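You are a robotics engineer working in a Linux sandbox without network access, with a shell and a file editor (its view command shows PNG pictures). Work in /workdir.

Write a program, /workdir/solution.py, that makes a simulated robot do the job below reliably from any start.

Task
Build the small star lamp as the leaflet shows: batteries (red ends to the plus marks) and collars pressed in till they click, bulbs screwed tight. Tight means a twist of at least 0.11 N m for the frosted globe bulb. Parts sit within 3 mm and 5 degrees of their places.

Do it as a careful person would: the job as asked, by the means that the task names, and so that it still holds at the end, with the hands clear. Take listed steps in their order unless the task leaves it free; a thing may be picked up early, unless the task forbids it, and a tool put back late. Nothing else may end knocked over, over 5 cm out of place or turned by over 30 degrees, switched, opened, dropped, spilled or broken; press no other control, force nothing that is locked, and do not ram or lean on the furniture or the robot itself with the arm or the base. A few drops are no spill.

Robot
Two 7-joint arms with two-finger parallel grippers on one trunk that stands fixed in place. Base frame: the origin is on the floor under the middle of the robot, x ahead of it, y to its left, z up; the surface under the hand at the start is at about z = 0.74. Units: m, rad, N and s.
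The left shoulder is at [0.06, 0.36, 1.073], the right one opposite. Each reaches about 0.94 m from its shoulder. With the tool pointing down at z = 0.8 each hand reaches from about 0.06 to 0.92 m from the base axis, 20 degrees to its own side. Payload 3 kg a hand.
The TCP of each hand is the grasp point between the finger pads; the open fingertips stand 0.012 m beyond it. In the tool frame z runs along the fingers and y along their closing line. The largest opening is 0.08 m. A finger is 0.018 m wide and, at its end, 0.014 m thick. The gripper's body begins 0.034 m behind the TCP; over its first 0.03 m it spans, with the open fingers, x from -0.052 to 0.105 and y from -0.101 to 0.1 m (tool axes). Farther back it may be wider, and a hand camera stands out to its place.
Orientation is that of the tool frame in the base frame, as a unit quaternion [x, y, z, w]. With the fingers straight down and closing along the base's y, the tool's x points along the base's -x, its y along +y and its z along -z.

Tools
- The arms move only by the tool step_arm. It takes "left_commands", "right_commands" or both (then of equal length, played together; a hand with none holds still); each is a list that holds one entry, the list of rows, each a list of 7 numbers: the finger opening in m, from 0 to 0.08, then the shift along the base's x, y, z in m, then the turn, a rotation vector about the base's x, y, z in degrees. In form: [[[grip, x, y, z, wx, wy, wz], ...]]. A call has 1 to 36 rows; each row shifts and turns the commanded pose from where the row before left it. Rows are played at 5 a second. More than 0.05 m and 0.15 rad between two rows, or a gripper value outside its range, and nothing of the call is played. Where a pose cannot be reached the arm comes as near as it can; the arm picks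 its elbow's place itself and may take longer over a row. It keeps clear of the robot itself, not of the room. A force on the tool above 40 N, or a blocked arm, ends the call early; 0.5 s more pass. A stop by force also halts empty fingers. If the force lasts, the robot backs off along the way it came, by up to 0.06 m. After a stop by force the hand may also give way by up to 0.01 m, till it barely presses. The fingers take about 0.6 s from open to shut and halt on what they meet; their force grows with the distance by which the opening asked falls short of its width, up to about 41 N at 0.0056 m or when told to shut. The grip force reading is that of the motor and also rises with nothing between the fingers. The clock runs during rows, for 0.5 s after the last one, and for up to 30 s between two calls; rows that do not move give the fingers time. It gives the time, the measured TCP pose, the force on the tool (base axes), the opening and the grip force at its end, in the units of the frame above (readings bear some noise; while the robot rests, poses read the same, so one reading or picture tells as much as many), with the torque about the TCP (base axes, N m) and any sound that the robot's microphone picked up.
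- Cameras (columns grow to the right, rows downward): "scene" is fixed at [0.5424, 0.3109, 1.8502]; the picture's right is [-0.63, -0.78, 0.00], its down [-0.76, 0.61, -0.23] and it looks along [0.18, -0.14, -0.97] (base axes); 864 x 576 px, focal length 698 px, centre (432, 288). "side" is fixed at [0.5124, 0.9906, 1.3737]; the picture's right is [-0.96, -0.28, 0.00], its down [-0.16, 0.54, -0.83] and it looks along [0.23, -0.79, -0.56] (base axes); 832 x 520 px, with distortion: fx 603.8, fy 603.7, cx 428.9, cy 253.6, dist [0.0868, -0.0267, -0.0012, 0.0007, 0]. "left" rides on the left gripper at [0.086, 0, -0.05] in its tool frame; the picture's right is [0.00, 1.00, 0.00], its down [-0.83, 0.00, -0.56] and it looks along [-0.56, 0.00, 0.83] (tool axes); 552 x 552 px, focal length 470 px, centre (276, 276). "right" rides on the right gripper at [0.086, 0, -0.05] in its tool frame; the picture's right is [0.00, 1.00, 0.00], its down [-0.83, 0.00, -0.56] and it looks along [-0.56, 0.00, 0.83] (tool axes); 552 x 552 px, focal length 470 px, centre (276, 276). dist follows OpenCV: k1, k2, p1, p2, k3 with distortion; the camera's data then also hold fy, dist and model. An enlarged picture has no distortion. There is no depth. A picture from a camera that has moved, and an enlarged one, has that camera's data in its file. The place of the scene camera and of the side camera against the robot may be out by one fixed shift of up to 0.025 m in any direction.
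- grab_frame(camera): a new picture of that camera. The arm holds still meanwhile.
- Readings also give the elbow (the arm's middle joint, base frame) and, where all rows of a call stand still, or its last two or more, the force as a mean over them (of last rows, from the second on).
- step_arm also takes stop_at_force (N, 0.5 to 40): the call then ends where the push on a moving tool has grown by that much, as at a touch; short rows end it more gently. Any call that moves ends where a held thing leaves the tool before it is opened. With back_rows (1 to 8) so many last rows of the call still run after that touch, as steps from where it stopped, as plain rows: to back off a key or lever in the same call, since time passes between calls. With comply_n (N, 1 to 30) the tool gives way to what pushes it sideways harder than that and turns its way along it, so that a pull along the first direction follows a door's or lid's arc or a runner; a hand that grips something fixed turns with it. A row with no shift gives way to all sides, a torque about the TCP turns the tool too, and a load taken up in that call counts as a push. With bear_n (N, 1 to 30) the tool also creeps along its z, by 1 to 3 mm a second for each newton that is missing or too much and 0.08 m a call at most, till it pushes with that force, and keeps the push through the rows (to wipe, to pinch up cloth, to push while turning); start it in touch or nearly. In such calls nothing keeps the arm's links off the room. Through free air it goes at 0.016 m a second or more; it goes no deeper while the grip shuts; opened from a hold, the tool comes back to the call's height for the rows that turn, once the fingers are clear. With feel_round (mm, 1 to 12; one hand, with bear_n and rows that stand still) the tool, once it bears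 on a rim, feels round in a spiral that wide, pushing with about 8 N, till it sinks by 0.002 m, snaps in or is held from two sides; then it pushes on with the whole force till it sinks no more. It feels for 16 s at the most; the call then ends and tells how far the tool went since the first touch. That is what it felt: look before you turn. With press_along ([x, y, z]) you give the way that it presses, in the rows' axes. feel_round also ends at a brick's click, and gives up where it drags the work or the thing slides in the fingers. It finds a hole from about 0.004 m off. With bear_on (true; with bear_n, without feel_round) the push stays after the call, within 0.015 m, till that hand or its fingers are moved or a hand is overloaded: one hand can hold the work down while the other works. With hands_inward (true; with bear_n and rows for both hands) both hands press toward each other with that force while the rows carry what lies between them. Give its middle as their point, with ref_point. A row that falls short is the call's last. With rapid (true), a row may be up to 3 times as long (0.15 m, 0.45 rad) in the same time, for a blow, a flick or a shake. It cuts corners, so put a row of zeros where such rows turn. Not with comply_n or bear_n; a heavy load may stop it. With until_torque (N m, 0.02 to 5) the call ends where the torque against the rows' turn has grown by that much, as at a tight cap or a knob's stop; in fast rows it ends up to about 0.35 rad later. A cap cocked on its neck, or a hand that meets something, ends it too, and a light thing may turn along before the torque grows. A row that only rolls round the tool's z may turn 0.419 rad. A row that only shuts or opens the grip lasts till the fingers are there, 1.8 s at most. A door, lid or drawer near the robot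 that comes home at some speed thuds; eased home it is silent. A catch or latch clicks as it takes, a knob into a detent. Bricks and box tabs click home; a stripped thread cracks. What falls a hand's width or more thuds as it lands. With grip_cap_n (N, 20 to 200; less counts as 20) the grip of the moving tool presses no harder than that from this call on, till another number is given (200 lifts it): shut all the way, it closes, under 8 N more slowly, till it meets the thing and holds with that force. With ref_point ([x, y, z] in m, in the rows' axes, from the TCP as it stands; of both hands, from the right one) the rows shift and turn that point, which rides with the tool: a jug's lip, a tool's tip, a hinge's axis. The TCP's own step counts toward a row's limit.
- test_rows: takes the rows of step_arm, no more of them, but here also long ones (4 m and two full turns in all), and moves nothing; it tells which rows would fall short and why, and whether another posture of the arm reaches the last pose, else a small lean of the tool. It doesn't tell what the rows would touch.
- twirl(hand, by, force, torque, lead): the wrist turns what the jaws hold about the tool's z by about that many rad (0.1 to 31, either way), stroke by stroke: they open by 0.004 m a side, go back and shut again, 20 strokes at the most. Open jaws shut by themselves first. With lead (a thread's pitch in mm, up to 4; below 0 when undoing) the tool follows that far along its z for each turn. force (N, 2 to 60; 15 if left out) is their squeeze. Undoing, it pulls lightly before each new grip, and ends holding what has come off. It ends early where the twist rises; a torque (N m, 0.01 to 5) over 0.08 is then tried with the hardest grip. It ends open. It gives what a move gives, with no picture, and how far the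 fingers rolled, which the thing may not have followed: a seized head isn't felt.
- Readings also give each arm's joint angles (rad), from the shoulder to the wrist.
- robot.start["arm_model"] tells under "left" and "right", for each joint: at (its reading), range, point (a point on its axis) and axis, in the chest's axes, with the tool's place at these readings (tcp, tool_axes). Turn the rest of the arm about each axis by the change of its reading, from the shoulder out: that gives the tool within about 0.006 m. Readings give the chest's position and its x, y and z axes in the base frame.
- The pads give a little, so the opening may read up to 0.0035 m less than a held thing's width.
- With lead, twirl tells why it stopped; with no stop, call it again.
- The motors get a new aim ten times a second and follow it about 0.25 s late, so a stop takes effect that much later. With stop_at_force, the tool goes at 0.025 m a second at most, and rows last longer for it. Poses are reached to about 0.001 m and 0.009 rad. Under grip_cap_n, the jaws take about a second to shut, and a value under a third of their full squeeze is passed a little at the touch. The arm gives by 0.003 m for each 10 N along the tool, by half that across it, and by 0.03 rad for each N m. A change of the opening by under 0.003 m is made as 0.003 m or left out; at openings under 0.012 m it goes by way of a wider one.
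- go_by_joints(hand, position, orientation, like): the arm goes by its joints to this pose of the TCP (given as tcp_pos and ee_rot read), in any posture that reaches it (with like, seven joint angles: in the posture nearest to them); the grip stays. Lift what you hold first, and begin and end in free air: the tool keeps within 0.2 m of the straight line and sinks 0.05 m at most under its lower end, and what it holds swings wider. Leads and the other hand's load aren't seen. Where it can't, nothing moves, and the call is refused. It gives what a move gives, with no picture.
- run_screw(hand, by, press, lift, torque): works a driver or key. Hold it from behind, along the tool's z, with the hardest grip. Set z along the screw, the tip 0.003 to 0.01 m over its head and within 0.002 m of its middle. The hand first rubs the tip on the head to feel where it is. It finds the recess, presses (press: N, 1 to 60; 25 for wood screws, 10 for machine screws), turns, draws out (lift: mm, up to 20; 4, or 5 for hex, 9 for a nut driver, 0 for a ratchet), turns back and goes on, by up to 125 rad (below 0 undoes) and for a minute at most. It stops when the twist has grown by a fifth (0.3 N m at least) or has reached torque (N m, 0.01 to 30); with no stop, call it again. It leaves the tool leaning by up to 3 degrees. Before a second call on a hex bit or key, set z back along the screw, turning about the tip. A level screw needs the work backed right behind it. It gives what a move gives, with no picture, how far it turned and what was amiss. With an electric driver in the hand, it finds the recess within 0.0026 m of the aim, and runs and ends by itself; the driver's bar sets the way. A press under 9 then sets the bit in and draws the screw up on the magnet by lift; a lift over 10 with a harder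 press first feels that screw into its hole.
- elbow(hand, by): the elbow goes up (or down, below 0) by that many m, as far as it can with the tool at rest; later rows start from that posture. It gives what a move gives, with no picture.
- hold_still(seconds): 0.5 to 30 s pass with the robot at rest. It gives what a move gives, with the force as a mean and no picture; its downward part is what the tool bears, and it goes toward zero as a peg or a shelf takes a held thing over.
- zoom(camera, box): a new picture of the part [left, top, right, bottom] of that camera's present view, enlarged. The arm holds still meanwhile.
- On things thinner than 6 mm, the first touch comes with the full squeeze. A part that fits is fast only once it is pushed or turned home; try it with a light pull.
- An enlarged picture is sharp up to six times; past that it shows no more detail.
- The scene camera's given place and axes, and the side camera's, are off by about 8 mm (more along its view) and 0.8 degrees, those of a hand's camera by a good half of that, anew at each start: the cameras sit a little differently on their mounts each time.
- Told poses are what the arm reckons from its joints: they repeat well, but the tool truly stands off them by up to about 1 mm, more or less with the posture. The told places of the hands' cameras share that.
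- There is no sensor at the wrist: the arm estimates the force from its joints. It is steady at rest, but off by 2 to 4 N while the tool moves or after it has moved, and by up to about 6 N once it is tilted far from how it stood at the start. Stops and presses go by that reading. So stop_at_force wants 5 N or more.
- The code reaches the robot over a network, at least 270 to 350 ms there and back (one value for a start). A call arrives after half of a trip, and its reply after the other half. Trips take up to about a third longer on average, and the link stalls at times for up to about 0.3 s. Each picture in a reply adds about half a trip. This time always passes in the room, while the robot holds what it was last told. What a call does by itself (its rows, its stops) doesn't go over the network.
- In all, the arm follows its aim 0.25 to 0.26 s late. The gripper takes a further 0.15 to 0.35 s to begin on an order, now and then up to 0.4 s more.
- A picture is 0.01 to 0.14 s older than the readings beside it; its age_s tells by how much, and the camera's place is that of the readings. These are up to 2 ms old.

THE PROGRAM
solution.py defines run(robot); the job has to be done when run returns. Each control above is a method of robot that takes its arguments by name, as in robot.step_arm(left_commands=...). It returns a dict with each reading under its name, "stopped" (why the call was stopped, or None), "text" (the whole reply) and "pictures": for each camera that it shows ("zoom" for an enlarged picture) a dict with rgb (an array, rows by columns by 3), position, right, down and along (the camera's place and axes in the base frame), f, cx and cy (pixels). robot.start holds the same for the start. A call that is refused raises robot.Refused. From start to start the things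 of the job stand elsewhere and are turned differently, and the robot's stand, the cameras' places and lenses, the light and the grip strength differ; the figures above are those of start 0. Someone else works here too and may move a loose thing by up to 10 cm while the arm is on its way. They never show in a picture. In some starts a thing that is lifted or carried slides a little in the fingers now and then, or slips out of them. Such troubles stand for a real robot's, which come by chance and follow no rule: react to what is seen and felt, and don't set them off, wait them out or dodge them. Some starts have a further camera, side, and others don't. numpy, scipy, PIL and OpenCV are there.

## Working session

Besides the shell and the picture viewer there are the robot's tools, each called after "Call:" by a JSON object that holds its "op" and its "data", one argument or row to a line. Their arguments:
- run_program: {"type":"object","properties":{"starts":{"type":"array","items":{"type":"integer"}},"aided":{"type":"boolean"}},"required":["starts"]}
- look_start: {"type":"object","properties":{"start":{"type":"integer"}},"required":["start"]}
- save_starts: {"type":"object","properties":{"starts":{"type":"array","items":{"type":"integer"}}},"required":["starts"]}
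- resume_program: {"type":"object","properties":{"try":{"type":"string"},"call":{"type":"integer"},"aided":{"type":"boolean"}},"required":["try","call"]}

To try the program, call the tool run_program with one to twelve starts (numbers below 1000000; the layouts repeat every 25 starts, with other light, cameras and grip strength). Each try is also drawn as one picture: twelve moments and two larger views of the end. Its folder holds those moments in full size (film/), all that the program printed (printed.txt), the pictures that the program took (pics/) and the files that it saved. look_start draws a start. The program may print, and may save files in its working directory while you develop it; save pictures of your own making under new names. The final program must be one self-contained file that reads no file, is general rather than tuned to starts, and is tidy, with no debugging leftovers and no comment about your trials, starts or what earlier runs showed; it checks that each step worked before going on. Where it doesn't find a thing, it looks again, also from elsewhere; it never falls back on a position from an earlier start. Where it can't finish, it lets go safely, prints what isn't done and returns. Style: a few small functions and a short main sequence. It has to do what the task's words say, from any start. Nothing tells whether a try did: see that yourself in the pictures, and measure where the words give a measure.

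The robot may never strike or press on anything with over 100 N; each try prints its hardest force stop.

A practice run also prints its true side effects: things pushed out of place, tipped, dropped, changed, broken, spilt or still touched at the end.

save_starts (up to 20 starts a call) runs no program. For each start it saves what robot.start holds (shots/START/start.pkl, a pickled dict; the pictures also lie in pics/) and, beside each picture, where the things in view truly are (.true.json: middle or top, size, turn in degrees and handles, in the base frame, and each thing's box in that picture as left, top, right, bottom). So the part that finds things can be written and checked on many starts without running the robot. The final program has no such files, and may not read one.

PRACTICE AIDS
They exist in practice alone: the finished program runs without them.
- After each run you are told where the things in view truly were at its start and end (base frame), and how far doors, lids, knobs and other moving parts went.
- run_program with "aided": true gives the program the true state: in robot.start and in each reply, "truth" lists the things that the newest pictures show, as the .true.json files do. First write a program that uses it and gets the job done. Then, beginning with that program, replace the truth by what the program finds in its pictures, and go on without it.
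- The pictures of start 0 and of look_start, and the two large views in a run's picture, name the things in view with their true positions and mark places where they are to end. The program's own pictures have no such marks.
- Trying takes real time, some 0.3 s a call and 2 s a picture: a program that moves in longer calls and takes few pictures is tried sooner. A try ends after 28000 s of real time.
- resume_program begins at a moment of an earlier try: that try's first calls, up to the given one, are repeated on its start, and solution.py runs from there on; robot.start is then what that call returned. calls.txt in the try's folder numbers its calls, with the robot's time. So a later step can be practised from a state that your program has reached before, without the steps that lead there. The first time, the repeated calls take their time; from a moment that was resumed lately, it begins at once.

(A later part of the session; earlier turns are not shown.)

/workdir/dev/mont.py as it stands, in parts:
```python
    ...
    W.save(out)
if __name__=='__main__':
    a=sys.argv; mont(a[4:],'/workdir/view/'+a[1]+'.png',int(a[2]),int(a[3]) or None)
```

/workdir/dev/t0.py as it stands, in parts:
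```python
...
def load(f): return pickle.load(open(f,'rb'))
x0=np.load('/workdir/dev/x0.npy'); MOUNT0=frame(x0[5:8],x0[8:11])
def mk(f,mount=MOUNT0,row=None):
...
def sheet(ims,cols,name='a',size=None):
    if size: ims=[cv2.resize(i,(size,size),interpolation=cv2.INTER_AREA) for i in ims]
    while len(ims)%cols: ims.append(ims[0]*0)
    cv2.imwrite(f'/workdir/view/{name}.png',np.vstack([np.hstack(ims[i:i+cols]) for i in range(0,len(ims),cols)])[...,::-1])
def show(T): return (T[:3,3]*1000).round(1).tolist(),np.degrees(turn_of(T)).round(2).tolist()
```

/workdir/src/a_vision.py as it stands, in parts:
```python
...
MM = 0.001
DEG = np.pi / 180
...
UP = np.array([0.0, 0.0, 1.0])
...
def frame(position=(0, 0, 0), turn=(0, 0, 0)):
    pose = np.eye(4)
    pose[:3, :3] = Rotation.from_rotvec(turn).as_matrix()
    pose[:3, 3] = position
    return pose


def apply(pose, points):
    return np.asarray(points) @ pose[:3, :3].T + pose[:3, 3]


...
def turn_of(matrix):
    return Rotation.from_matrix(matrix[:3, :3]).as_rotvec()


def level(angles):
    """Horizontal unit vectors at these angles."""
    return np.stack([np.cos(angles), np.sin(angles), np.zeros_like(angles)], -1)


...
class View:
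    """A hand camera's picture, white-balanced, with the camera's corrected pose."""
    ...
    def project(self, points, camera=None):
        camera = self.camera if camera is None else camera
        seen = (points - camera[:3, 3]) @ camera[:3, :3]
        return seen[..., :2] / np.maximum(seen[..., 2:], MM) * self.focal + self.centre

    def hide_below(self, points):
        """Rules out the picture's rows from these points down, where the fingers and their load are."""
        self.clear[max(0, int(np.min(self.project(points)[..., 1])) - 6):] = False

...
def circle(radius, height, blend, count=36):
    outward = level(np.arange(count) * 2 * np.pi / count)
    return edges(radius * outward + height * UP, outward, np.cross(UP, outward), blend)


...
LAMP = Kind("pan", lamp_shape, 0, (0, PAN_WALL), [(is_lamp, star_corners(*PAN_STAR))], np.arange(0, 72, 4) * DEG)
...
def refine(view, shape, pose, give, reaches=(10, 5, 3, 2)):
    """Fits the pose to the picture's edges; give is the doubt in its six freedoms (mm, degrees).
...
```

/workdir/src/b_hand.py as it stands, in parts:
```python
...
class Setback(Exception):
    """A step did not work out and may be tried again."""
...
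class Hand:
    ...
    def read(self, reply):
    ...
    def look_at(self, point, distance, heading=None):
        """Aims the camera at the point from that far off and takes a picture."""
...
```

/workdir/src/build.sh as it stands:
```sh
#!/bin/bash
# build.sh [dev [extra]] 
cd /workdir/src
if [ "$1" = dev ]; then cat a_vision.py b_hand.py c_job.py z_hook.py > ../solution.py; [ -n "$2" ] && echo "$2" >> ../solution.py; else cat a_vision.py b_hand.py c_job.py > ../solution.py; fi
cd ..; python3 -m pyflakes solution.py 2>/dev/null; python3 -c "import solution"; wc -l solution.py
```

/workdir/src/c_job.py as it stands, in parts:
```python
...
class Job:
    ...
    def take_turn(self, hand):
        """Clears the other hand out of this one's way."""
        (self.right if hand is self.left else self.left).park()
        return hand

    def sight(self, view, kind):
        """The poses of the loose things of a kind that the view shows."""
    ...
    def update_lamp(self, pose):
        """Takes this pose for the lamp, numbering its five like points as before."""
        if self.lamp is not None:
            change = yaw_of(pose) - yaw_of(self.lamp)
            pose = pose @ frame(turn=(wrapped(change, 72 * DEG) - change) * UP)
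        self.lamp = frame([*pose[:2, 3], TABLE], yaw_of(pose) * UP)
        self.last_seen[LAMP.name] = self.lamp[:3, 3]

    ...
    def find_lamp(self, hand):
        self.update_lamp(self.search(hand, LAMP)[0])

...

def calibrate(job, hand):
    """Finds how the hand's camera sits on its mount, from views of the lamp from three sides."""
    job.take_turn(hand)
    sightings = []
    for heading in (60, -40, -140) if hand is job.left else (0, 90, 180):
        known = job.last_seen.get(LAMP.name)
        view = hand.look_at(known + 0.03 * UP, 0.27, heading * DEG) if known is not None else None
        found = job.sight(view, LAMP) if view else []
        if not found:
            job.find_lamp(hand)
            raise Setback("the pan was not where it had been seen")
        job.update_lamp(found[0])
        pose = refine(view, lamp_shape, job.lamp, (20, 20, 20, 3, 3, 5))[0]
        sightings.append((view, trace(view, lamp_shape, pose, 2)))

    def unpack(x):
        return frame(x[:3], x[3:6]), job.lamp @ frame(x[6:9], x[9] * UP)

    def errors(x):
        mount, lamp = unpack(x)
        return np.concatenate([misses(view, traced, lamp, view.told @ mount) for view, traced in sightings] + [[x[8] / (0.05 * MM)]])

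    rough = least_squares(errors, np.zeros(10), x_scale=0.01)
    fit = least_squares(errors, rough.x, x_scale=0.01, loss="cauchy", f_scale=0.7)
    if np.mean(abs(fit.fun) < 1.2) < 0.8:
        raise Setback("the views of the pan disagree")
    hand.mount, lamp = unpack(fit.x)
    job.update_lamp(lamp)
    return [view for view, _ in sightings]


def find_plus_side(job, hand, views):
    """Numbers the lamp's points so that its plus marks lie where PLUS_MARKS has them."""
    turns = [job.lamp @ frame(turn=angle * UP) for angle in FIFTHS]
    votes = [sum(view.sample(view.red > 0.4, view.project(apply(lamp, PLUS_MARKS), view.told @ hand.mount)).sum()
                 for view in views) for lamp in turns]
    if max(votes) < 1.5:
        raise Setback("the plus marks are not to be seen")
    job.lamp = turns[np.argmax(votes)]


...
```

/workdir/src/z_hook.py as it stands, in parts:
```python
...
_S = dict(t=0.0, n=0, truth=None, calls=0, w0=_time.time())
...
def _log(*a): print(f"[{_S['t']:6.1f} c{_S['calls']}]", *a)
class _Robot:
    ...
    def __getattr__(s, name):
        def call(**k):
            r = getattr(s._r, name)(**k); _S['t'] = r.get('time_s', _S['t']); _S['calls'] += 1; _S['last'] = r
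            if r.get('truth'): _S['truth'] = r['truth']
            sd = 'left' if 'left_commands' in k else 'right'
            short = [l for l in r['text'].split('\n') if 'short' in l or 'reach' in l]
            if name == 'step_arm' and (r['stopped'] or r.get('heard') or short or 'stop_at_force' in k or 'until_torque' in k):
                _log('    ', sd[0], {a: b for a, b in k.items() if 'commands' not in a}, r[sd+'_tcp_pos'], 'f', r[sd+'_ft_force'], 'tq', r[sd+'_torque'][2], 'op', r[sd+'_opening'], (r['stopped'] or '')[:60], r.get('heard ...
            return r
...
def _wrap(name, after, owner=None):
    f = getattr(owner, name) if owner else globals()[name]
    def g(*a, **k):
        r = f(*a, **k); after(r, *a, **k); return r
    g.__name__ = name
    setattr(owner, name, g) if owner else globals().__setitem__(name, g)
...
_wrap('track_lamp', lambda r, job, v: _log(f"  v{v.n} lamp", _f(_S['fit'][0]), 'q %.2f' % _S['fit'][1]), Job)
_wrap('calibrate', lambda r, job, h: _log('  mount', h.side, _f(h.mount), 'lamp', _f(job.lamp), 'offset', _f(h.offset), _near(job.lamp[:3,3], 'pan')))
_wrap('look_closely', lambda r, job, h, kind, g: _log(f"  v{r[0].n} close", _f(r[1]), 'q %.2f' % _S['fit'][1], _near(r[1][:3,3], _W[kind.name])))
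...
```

Call:
{"op": "run_program", "data": {
  "starts": [0],
  "aided": true
}}

```text
start 0: the program ran to its end; ended at 6 s after 3 calls; force stops 0; side effects: none; picture: runs/011_start0/film.png
truly, at the start (base frame, m): black star pan middle [0.774, 0.147, 0.762], turned -96.0 degrees; copper star face middle [0.763, 0.485, 0.753], turned -68.0 degrees; blue battery middle [0.598, -0.039, 0.753], turned -92.0 degrees; blue battery middle [0.639, -0.041, 0.753], turned -91.0 degrees; brass collar middle [0.708, -0.045, 0.747], turned -114.0 degrees; brass collar middle [0.727, -0.098, 0.747], turned -84.0 degrees; brass collar middle [0.711, -0.206, 0.747], turned -89.0 degrees; brass collar middle [0.628, -0.132, 0.747], turned -114.0 degrees; brass collar middle [0.76, -0.269, 0.747], turned -68.0 degrees; frosted globe bulb middle [0.876, -0.069, 0.773], turned -89.0 degrees; frosted globe bulb middle [0.877, -0.137, 0.773], turned -89.0 degrees; frosted globe bulb middle [0.878, -0.205, 0.773], turned -89.0 degrees; frosted globe bulb middle [0.812, -0.104, 0.773], turned -89.0 degrees; frosted globe bulb middle [0.813, -0.172, 0.773], turned -89.0 degrees; gingerbread fence middle [0.699, -0.397, 0.77], turned -90.0 degrees; flat-topped fir biscuit middle [0.749, -0.402, 0.785], turned -90.0 degrees
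truly, at the end (base frame, m): black star pan middle [0.774, 0.147, 0.762], turned -96.0 degrees; copper star face middle [0.763, 0.485, 0.753], turned -68.0 degrees; blue battery middle [0.598, -0.039, 0.753], turned -92.0 degrees; blue battery middle [0.639, -0.041, 0.753], turned -91.0 degrees; brass collar middle [0.708, -0.045, 0.747], turned -114.0 degrees; brass collar middle [0.727, -0.098, 0.747], turned -84.0 degrees; brass collar middle [0.711, -0.206, 0.747], turned -89.0 degrees; brass collar middle [0.628, -0.132, 0.747], turned -114.0 degrees; brass collar middle [0.76, -0.269, 0.747], turned -68.0 degrees; frosted globe bulb middle [0.876, -0.069, 0.773], turned -89.0 degrees; frosted globe bulb middle [0.877, -0.137, 0.773], turned -89.0 degrees; frosted globe bulb middle [0.878, -0.205, 0.773], turned -89.0 degrees; frosted globe bulb middle [0.812, -0.104, 0.773], turned -89.0 degrees; frosted globe bulb middle [0.813, -0.172, 0.773], turned -89.0 degrees; battery rest middle [0.619, -0.04, 0.744], turned -92.0 degrees; gingerbread fence middle [0.699, -0.397, 0.77], turned -90.0 degrees
wall start 17:42:20
[   0.0 c0]   v0 sight collar [[761.4, -267.9, 739.7], [627.3, -129.5, 742.8], [713.4, -204.0, 737.8], [730.1, -94.3, 737.1], [712.0, -38.4, 735.0]]
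[   0.0 c0]   v0 sight bulb [[810.6, -171.0, 780.3], [873.3, -68.7, 780.1], [810.6, -103.2, 779.5], [873.6, -204.2, 781.1], [874.0, -136.5, 780.0]]
[   0.0 c0]   v0 sight battery [[640.3, -36.2, 744.5], [597.5, -36.7, 747.9]]
[   0.0 c0]   v0 sight pan [[760.3, 147.9, 745.1]]
[   0.0 c0]   v0 sight face [[753.0, 483.1, 741.6]]
[   0.0 c0] == find_pan [] wall 2
Traceback (most recent call last):
  File "solution.py", line 951, in run
    try: _run(_Robot(robot))
         ~~~~^^^^^^^^^^^^^^^
  File "solution.py", line 878, in run
    attempt(job, find_pan)
    ~~~~~~~^^^^^^^^^^^^^^^
  File "solution.py", line 945, in attempt
    r = _attempt(job, step, *a)
  File "solution.py", line 865, in attempt
    return step(job, *arguments)
  File "solution.py", line 671, in find_pan
    find_plus_side(job, job.left, calibrate(job, job.left))
                                  ~~~~~~~~~^^^^^^^^^^^^^^^
  File "solution.py", line 929, in g
    r = f(*a, **k); after(r, *a, **k); return r
  File "solution.py", line 538, in calibrate
    view = hand.look_at(known + 0.03 * UP, 0.27, heading * DEG) if known is not None else None
           ~~~~~~~~~~~~^^^^^^^^^^^^^^^^^^^^^^^^^^^^^^^^^^^^^^^^
  File "solution.py", line 457, in look_at
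    return self.look()
           ~~~~~~~~~^^
  File "solution.py", line 919, in _look2
    v = _look(s); _S['n'] += 1; v.n = _S['n']; p = dict(_S['last']['pictures'][s.side])
  File "solution.py", line 370, in look
    reply = self.read(self.robot.grab_frame(camera=self.side))
  File "solution.py", line 360, in read
    turn = Rotation.from_quat(reply[self.side + "_ee_rot"]).as_rotvec()
                              ~~~~~^^^^^^^^^^^^^^^^^^^^^^^
KeyError: 'left_ee_rot'

[   5.2 c3] end wall 13
```

```bash
cd /workdir; cat runs/011_start0/calls.txt; python3 - <<'E'
import re
s=open('src/b_hand.py').read()
s=s.replace('''        reply = self.read(self.robot.grab_frame(camera=self.side))
        view = View(reply["pictures"][self.side], self.mount, self.gains)''','''        view = View(self.robot.grab_frame(camera=self.side)["pictures"][self.side], self.mount, self.gains)''')
open('src/b_hand.py','w').write(s)
s=open('src/z_hook.py').read()
s=s.replace('''            sd = 'left' if''','''            if name == 'grab_frame' and not _S.get('shown'): _S['shown'] = 1; print(list(r.keys()), r['text'][:600], {a: b for a, b in r['pictures'][k['camera']].items() if a != 'rgb'})
            sd = 'left' if''')
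open('src/z_hook.py','w').write(s)
E
src/build.sh dev "_S['stop']='tighten_bulb'"
```

```text
1 2.8 s step_arm
2 5.2 s step_arm
3 5.5 s grab_frame
954 solution.py
```

Call:
{"op": "run_program", "data": {
  "starts": [0],
  "aided": true
}}

```text
start 0: the program ran to its end; ended at 44 s after 24 calls; force stops 0; side effects: none; picture: runs/012_start0/film.png
truly, at the start (base frame, m): black star pan middle [0.774, 0.147, 0.762], turned -96.0 degrees; copper star face middle [0.763, 0.485, 0.753], turned -68.0 degrees; blue battery middle [0.598, -0.039, 0.753], turned -92.0 degrees; blue battery middle [0.639, -0.041, 0.753], turned -91.0 degrees; brass collar middle [0.708, -0.045, 0.747], turned -114.0 degrees; brass collar middle [0.727, -0.098, 0.747], turned -84.0 degrees; brass collar middle [0.711, -0.206, 0.747], turned -89.0 degrees; brass collar middle [0.628, -0.132, 0.747], turned -114.0 degrees; brass collar middle [0.76, -0.269, 0.747], turned -68.0 degrees; frosted globe bulb middle [0.876, -0.069, 0.773], turned -89.0 degrees; frosted globe bulb middle [0.877, -0.137, 0.773], turned -89.0 degrees; frosted globe bulb middle [0.878, -0.205, 0.773], turned -89.0 degrees; frosted globe bulb middle [0.812, -0.104, 0.773], turned -89.0 degrees; frosted globe bulb middle [0.813, -0.172, 0.773], turned -89.0 degrees; gingerbread fence middle [0.699, -0.397, 0.77], turned -90.0 degrees; flat-topped fir biscuit middle [0.749, -0.402, 0.785], turned -90.0 degrees
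truly, at the end (base frame, m): black star pan middle [0.774, 0.147, 0.762], turned -96.0 degrees; copper star face middle [0.763, 0.485, 0.753], turned -68.0 degrees; blue battery middle [0.598, -0.039, 0.753], turned -92.0 degrees; blue battery middle [0.639, -0.041, 0.753], turned -91.0 degrees; brass collar middle [0.708, -0.045, 0.747], turned -114.0 degrees; brass collar middle [0.727, -0.098, 0.747], turned -84.0 degrees; brass collar middle [0.711, -0.206, 0.747], turned -89.0 degrees; brass collar middle [0.628, -0.132, 0.747], turned -114.0 degrees; brass collar middle [0.76, -0.269, 0.747], turned -68.0 degrees; frosted globe bulb middle [0.876, -0.069, 0.773], turned -89.0 degrees; frosted globe bulb middle [0.877, -0.137, 0.773], turned -89.0 degrees; frosted globe bulb middle [0.878, -0.205, 0.773], turned -89.0 degrees; frosted globe bulb middle [0.812, -0.104, 0.773], turned -89.0 degrees; frosted globe bulb middle [0.813, -0.172, 0.773], turned -89.0 degrees; gingerbread fence middle [0.699, -0.397, 0.77], turned -90.0 degrees; flat-topped fir biscuit middle [0.749, -0.402, 0.785], turned -90.0 degrees
wall start 17:43:18
[   0.0 c0]   v0 sight collar [[761.4, -267.9, 739.7], [627.3, -129.5, 742.8], [713.4, -204.0, 737.8], [730.1, -94.3, 737.1], [712.0, -38.4, 735.0]]
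[   0.0 c0]   v0 sight bulb [[810.6, -171.0, 780.3], [873.3, -68.7, 780.1], [810.6, -103.2, 779.5], [873.6, -204.2, 781.1], [874.0, -136.5, 780.0]]
[   0.0 c0]   v0 sight battery [[640.3, -36.2, 744.5], [597.5, -36.7, 747.9]]
[   0.0 c0]   v0 sight pan [[760.3, 147.9, 745.1]]
[   0.0 c0]   v0 sight face [[753.0, 483.1, 741.6]]
[   0.0 c0] == find_pan [] wall 2
['stopped', 'text', 'taken', 'truth', 'pictures'] taken {'position': array([0.6693, 0.0625, 1.0171]), 'right': array([-0.6838,  0.7296, -0.0008]), 'down': array([0.602 , 0.5649, 0.5643]), 'along': array([ 0.4122,  0.3854, -0.8255]), 'f': 470.1, 'cx': 276.0, 'cy': 276.0, 'age_s': 0.082}
[   5.2 c3]   v1 sight pan [[759.8, 146.8, 745.9]]
[   9.4 c5]   v2 sight pan [[760.5, 150.5, 746.4]]
[  13.6 c7]   v3 sight pan [[763.6, 148.8, 746.2]]
[  13.6 c7]   mount left [-17.6 -1.6 7.3] [-0.2 4.5 -6.6] lamp [761.6 148.3 740.0] [0.0 0.0 74.2] offset [0.0 0.1 -0.5] [-0.0 -0.0 -0.1] truth [0.774, 0.147, 0.762] yaw -96.0 tilt 0
[  13.6 c7] == fit_battery [0] wall 22
[  17.3 c9]   v4 sight battery [[650.2, -47.9, 735.4]]
[  20.4 c11]   v5 sight battery [[633.6, -48.1, 754.3], [592.1, -47.1, 755.2]]
fit_battery: the battery is no longer where it was
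[  23.5 c13]   v6 sight battery [[604.7, -50.0, 736.0]]
[  26.5 c15]   v7 sight battery [[590.8, -40.8, 755.5], [632.7, -37.5, 753.8]]
fit_battery: the battery is no longer where it was
[  29.6 c17]   v8 sight battery [[606.5, -51.8, 733.6], [650.5, -47.2, 733.0]]
[  32.8 c19]   v9 sight battery [[633.6, -47.4, 754.3], [592.2, -47.0, 755.3]]
fit_battery: the battery is no longer where it was
[  35.9 c21]   v10 sight battery [[648.6, -46.3, 734.7], [604.9, -51.3, 734.7]]
[  39.0 c23]   v11 sight battery [[592.3, -46.7, 755.4]]
fit_battery: the battery is no longer where it was
Not finished: fit_battery failed
[  44.1 c24] end wall 85
```

```bash
cd /workdir; cat dev/t0.py; ls runs/012_start0 | head -30; python3 - <<'E'
s=open('src/c_job.py').read()
a=s.index('def calibrate(job, hand):'); b=s.index('def find_plus_side')
s=s[:a]+'''def calibrate(job, hand):
    """Finds how the hand's camera sits on its mount, from views of the lamp from three sides."""
    job.take_turn(hand)
    views, sightings = [], []
    for heading, distance in ((60, 0.33), (-40, 0.26), (-140, 0.2)) if hand is job.left else ((0, 0.33), (90, 0.2), (180, 0.26)):
        known = job.last_seen.get(LAMP.name)
        view = hand.look_at(known + 0.03 * UP, distance, heading * DEG) if known is not None else None
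        found = job.sight(view, LAMP) if view else []
        if not found:
            job.find_lamp(hand)
            raise Setback("the pan was not where it had been seen")
        job.update_lamp(found[0])
        views.append(view)
        sightings.append(np.linalg.inv(view.camera) @ refine(view, lamp_shape, job.lamp, (20, 20, 20, 3, 3, 5))[0])

    def unpack(x):
        return frame(x[:3], x[3:6]), job.lamp @ frame((*x[6:8], 0), x[8] * UP)

    def errors(x):
        mount, lamp = unpack(x)
        return np.concatenate([weighed(np.linalg.inv(lamp) @ view.told @ mount @ seen, 0.3 * MM, 0.12 * DEG)
                               for view, seen in zip(views, sightings)] + [weighed(mount, 4 * MM, 0.4 * DEG)])

    fit = least_squares(errors, np.zeros(9), x_scale=0.01)
    if abs(fit.fun).max() > 5:
        raise Setback("the views of the pan disagree")
    hand.mount, lamp = unpack(fit.x)
    job.update_lamp(lamp)
    return views


'''+s[b:]
open('src/c_job.py','w').write(s)
s=open('src/a_vision.py').read()
s=s.replace('''def level(angles):''','''def weighed(pose, length, angle):
    """How far the pose is from none, in these units."""
    return np.r_[pose[:3, 3] / length, turn_of(pose) / angle]


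def level(angles):''')
open('src/a_vision.py','w').write(s)
s=open('src/z_hook.py').read()
s='\n'.join(l for l in s.split('\n') if "_S.get('shown')" not in l)
s=s.replace("_wrap('calibrate',","""_ls = least_squares
def least_squares(*a, **k):
    r = _ls(*a, **k)
    if len(r.x) == 9: _log('  calib res', r.fun.round(1).reshape(-1, 6).tolist())
    return r
_wrap('calibrate',""")
open('src/z_hook.py','w').write(s)
E
cat > dev/lv.py <<'E'
import sys, pickle, glob, os
sys.path.insert(0,'/workdir/src'); sys.path.insert(0,'/workdir/dev')
import numpy as np, cv2
_src=''.join(open(f'/workdir/src/{n}.py').read() for n in ('a_vision','b_hand','c_job'))
exec(compile(_src,'sol','exec'))
def rundir(r): 
    return r if '/' in str(r) else sorted(glob.glob(f'/workdir/runs/{int(r):03d}_*'))[0]
def load(r,n,mount=None):
    d=rundir(r); f=glob.glob(f'{d}/**/v{n:03d}.pkl',recursive=True)[0]
    p=pickle.load(open(f,'rb')); p['rgb']=cv2.imdecode(p['rgb'],1)
    v=View(p,p['mount'] if mount is None else mount,p['gains']); v.p=p; v.n=n
    v.hide_below(apply(p['pose'],[0.011,0,0.014]))
    return v
def F(T): return f"{(T[:3,3]*1000).round(1).tolist()} {np.degrees(turn_of(T)).round(2).tolist()}".replace(', ',' ')
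def pic(v,items=(),box=None,size=552,label=None):
    im=v.p['rgb'][...,::-1].copy()
    x0,y0,x1,y1=box or (0,0,552,552); s=size/(x1-x0)
    im=cv2.resize(im[y0:y1,x0:x1],None,fx=s,fy=s,interpolation=cv2.INTER_CUBIC)
    for k,(shape,pose) in enumerate(items):
        rows=shape(apply(np.linalg.inv(pose),v.camera[:3,3]))
        for u in v.project(apply(pose,rows[:,:3])):
            cv2.circle(im,(int((u[0]+.5-x0)*s*8),int((u[1]+.5-y0)*s*8)),8,[(0,255,0),(255,0,255),(0,255,255)][k%3],-1,cv2.LINE_AA,3)
    cv2.putText(im,label or f'v{v.n}',(4,16),0,0.55,(255,255,255),2)
    cv2.putText(im,label or f'v{v.n}',(4,16),0,0.55,(0,0,0),1)
    return im
def sheet(ims,name,cols=4):
    h=max(i.shape[0] for i in ims); w=max(i.shape[1] for i in ims)
    rows=(len(ims)+cols-1)//cols; S=np.zeros((rows*h,cols*w,3),np.uint8)
    for k,i in enumerate(ims): S[k//cols*h:k//cols*h+i.shape[0],k%cols*w:k%cols*w+i.shape[1]]=i
    cv2.imwrite(f'/workdir/view/{name}.png',S)
if __name__=='__main__':
    r=sys.argv[1]; size=int(sys.argv[2]); cols=int(sys.argv[3])
    sheet([pic(load(r,int(n)),size=size) for n in sys.argv[4:]],'v',cols)
E
cat > dev/t5.py <<'E'
from lv import *
vs=[load(12,n) for n in (1,2,3)]
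lamp=vs[2].p['lamp']
for v in vs:
    p,q=refine(v,lamp_shape,lamp,(20,20,20,3,3,5),(16,10,5,3,2)); print(F(p),q, F(np.linalg.inv(p)@v.camera))
E
cd dev; python3 t5.py; cd ..; src/build.sh dev "_S['stop']='tighten_bulb'"
```

```text
import sys; sys.path.insert(0,'/workdir/src')
from a_vision import *
import pickle, time
def load(f): return pickle.load(open(f,'rb'))
x0=np.load('/workdir/dev/x0.npy'); MOUNT0=frame(x0[5:8],x0[8:11])
def mk(f,mount=MOUNT0,row=None):
    p=load(f); v=View(p,mount,np.ones(3)); v.rgb=p['rgb']; v.p=p
    if row: v.clear[row:]=False
    return v
def draw(v,items,s=2):
    im=cv2.resize(v.rgb,None,fx=s,fy=s,interpolation=cv2.INTER_CUBIC)
    for shape,pose in items:
        pts,found,n=trace(v,shape,pose,3); uv=v.project(apply(pose,pts)); m=misses(v,(pts,found,n),pose)
        for a,mm,nn in zip(uv,m,n):
            ok=abs(mm)<1.2 and np.linalg.norm(nn)>.5
            cv2.circle(im,tuple(np.int32(((a+.5)*s-.5)*16)),16,(0,255,0) if ok else (255,0,255),-1,cv2.LINE_AA,4)
    return im
def sheet(ims,cols,name='a',size=None):
    if size: ims=[cv2.resize(i,(size,size),interpolation=cv2.INTER_AREA) for i in ims]
    while len(ims)%cols: ims.append(ims[0]*0)
    cv2.imwrite(f'/workdir/view/{name}.png',np.vstack([np.hstack(ims[i:i+cols]) for i in range(0,len(ims),cols)])[...,::-1])
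def show(T): return (T[:3,3]*1000).round(1).tolist(),np.degrees(turn_of(T)).round(2).tolist()
calls.txt
film
film.png
pics
printed.txt
solution.py
state0007.pkl
v001.pkl
v002.pkl
v003.pkl
v004.pkl
v005.pkl
v006.pkl
v007.pkl
v008.pkl
v009.pkl
v010.pkl
v011.pkl
[759.7 146.6 746.1] [-0.22 0.2 66.19] 0.9921259842519685 [-114.7 48.4 270.5] [124.44 82.23 25.74]
[760.4 150.7 746.5] [0.17 -0.01 66.24] 0.9822834645669292 [65.4 104.2 265.6] [140.37 -42.09 -12.69]
[763.9 148.9 746.4] [-0.11 -0.32 66.23] 0.9375 [91.6 -82.6 264.0] [64.4 -146.78 -45.64]
963 solution.py
```

Call:
{"op": "run_program", "data": {
  "starts": [0],
  "aided": true
}}

```text
start 0: the program ran to its end; ended at 103 s after 71 calls; force stops 0; side effects: none; picture: runs/013_start0/film.png
truly, at the start (base frame, m): black star pan middle [0.774, 0.147, 0.762], turned -96.0 degrees; copper star face middle [0.763, 0.485, 0.753], turned -68.0 degrees; blue battery middle [0.598, -0.039, 0.753], turned -92.0 degrees; blue battery middle [0.639, -0.041, 0.753], turned -91.0 degrees; brass collar middle [0.708, -0.045, 0.747], turned -114.0 degrees; brass collar middle [0.727, -0.098, 0.747], turned -84.0 degrees; brass collar middle [0.711, -0.206, 0.747], turned -89.0 degrees; brass collar middle [0.628, -0.132, 0.747], turned -114.0 degrees; brass collar middle [0.76, -0.269, 0.747], turned -68.0 degrees; frosted globe bulb middle [0.876, -0.069, 0.773], turned -89.0 degrees; frosted globe bulb middle [0.877, -0.137, 0.773], turned -89.0 degrees; frosted globe bulb middle [0.878, -0.205, 0.773], turned -89.0 degrees; frosted globe bulb middle [0.812, -0.104, 0.773], turned -89.0 degrees; frosted globe bulb middle [0.813, -0.172, 0.773], turned -89.0 degrees; gingerbread fence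 middle [0.699, -0.397, 0.77], turned -90.0 degrees; flat-topped fir biscuit middle [0.749, -0.402, 0.785], turned -90.0 degrees
truly, at the end (base frame, m): black star pan middle [0.774, 0.147, 0.762], turned -96.0 degrees; copper star face middle [0.763, 0.485, 0.753], turned -68.0 degrees; blue battery middle [0.736, 0.15, 0.77], turned -96.0 degrees; blue battery middle [0.777, 0.146, 0.77], turned -96.0 degrees; brass collar middle [0.708, -0.045, 0.747], turned -114.0 degrees; brass collar middle [0.727, -0.098, 0.747], turned -84.0 degrees; brass collar middle [0.711, -0.206, 0.747], turned -89.0 degrees; brass collar middle [0.628, -0.132, 0.747], turned -114.0 degrees; brass collar middle [0.76, -0.269, 0.747], turned -68.0 degrees; frosted globe bulb middle [0.876, -0.069, 0.773], turned -89.0 degrees; frosted globe bulb middle [0.877, -0.137, 0.773], turned -89.0 degrees; frosted globe bulb middle [0.878, -0.205, 0.773], turned -89.0 degrees; frosted globe bulb middle [0.812, -0.104, 0.773], turned -89.0 degrees; frosted globe bulb middle [0.813, -0.172, 0.773], turned -89.0 degrees; gingerbread fence middle [0.699, -0.397, 0.77], turned -90.0 degrees; flat-topped fir biscuit middle [0.749, -0.402, 0.785], turned -90.0 degrees
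0 0.0 -0.0] q 0.62 at [776.9 147.2 813.8] truth [0.776, 0.146, 0.812] yaw -96.0 tilt 10
[  41.1 c25]   v10 lamp [761.5 148.7 740.8] [0.0 0.0 -5.8] q 0.93
[  43.0 c27]   v11 hold change [-0.0 -0.0 0.3] [0.0 -0.0 0.0] q 0.59 at [774.8 146.9 772.1] truth [0.774, 0.146, 0.77] yaw -96.0 tilt 10
[  46.1 c29]      l {'stop_at_force': 10} [0.777, 0.1464, 0.7759] f [0.8, -0.7, 1.0] tq 0.05 op 0.0139 stopped in row 4 (left hand): the force on the tool changed   
[  48.9 c32]   v12 hold change [-0.0 0.0 -0.2] [-0.0 0.0 0.0] q 0.61 at [776.5 147.7 812.1] truth [0.776, 0.147, 0.81] yaw -96.0 tilt 10
[  48.9 c32]   v12 lamp [761.7 148.9 740.6] [0.0 0.0 -5.8] q 0.90
[  50.7 c34]   v13 hold change [-0.0 -0.0 0.0] [0.0 0.0 -0.0] q 0.57 at [775.7 147.  771.7] truth [0.775, 0.146, 0.77] yaw -96.0 tilt 10
[  54.0 c36]      l {'stop_at_force': 10} [0.7763, 0.1465, 0.7759] f [-0.3, 0.0, 1.4] tq 0.02 op 0.0139 stopped in row 4 (left hand): the force on the tool changed   
[  56.9 c39]   v14 hold change [-0.0 0.0 0.2] [-0.0 -0.0 0.0] q 0.61 at [775.9 147.6 812.2] truth [0.775, 0.147, 0.81] yaw -96.0 tilt 10
[  56.9 c39]   v14 lamp [761.7 148.8 740.8] [0.0 0.0 -5.8] q 0.91
[  58.6 c41]   v15 hold change [-0.0 -0.0 0.0] [0.0 0.0 -0.0] q 0.59 at [776.2 147.3 771.9] truth [0.776, 0.146, 0.77] yaw -96.0 tilt 10
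[  61.8 c43]      l {'stop_at_force': 10} [0.7761, 0.1462, 0.7757] f [1.5, -1.1, 0.7] tq 0.16 op 0.0139 stopped in row 4 (left hand): the force on the tool changed   
[  64.5 c46]   v16 hold change [-0.0 0.0 -0.1] [-0.0 -0.0 0.0] q 0.61 at [776.8 146.9 812.2] truth [0.776, 0.146, 0.81] yaw -96.0 tilt 10
[  64.5 c46]   v16 lamp [761.6 148.8 740.8] [0.0 0.0 -5.8] q 0.91
[  66.4 c48]   v17 hold change [-0.0 -0.0 0.1] [-0.0 -0.0 0.0] q 0.58 at [775.9 147.5 772.1] truth [0.775, 0.147, 0.77] yaw -96.0 tilt 10
[  69.6 c50]      l {'stop_at_force': 10} [0.7764, 0.146, 0.7756] f [0.9, -0.6, 1.3] tq 0.21 op 0.0139 stopped in row 4 (left hand): the force on the tool changed   
fit_battery: the battery won't go into its place
[  73.7 c53]   v18 sight battery []
fit_battery: the battery is no longer where it was
[  76.7 c55]   v19 sight battery []
[  78.7 c57]   v20 sight battery []
[  81.5 c59]   v21 sight battery []
[  84.5 c61]   v22 sight battery []
[  88.4 c63]   v23 sight battery []
[  91.7 c65]   v24 sight battery []
[  95.0 c67]   v25 sight battery []
[  97.8 c69]   v26 sight battery []
fit_battery: no battery is to be seen
Not finished: fit_battery failed
[ 102.6 c71] end wall 274
```

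```bash
cd /workdir; sed -n 7,26p runs/013_start0/printed.txt | cut -c1-330; cd dev; python3 lv.py 13 400 4 5 6 7 8 9 10 11 12
```

```text
[   0.0 c0] == find_pan [] wall 2
[   8.4 c5]   v1 sight pan [[759.7, 146.6, 745.5]]
[  12.5 c7]   v2 sight pan [[760.5, 150.4, 746.6]]
[  16.7 c9]   v3 sight pan [[763.7, 149.2, 746.7]]
[  16.7 c9]   calib res [[-0.1, 0.2, -1.8, -1.0, 0.1, -0.2], [-0.1, -0.2, 0.9, -0.8, 0.2, 0.2], [0.2, 0.0, 1.1, -0.8, -0.2, -0.0], [0.0, -0.6, 1.6, -0.6, -0.1, 0.2]]
[  16.7 c9]   mount left [0.0 -2.5 6.6] [-0.2 -0.0 0.1] lamp [761.8 148.3 740.0] [0.0 0.0 66.1] offset [0.2 0.1 -0.5] [0.0 0.0 -0.0] truth [0.774, 0.147, 0.762] yaw -96.0 tilt 0
[  16.7 c9] == fit_battery [0] wall 28
[  20.2 c11]   v4 sight battery [[642.8, -52.0, 735.5]]
[  23.3 c13]   v5 sight battery [[639.6, -40.0, 755.3], [598.0, -39.9, 754.3]]
fit_battery: the battery is no longer where it was
[  26.4 c15]   v6 sight battery []
[  28.4 c17]   v7 sight battery [[639.5, -41.4, 753.8], [596.6, -54.5, 734.7]]
[  32.1 c19]   v8 sight battery [[639.5, -40.4, 754.6], [597.7, -40.2, 753.5]]
[  32.1 c19]   v8 close [639.5 -40.6 753.0] [-0.0 -0.0 -91.5] q 0.81 truth [0.639, -0.041, 0.753] yaw -91.0 tilt 5
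[  38.0 c23]   v9 grasp held [0.6 0.4 7.5] [0.3 179.8 0.1] op 0.0139 err [-0.7 -0.4 -0.0] [-0.0 0.2 0.2] truth [0.639, -0.041, 0.753] yaw -92.0 tilt 10
[  41.1 c25]   v10 hold change [-0.0 -0.2 2.2] [-0.0 0.0 -0.0] q 0.62 at [776.9 147.2 813.8] truth [0.776, 0.146, 0.812] yaw -96.0 tilt 10
[  41.1 c25]   v10 lamp [761.5 148.7 740.8] [0.0 0.0 -5.8] q 0.93
[  43.0 c27]   v11 hold change [-0.0 -0.0 0.3] [0.0 -0.0 0.0] q 0.59 at [774.8 146.9 772.1] truth [0.774, 0.146, 0.77] yaw -96.0 tilt 10
[  46.1 c29]      l {'stop_at_force': 10} [0.777, 0.1464, 0.7759] f [0.8, -0.7, 1.0] tq 0.05 op 0.0139 stopped in row 4 (left hand): the force on the tool changed   
[  48.9 c32]   v12 hold change [-0.0 0.0 -0.2] [-0.0 0.0 0.0] q 0.61 at [776.5 147.7 812.1] truth [0.776, 0.147, 0.81] yaw -96.0 tilt 10
```

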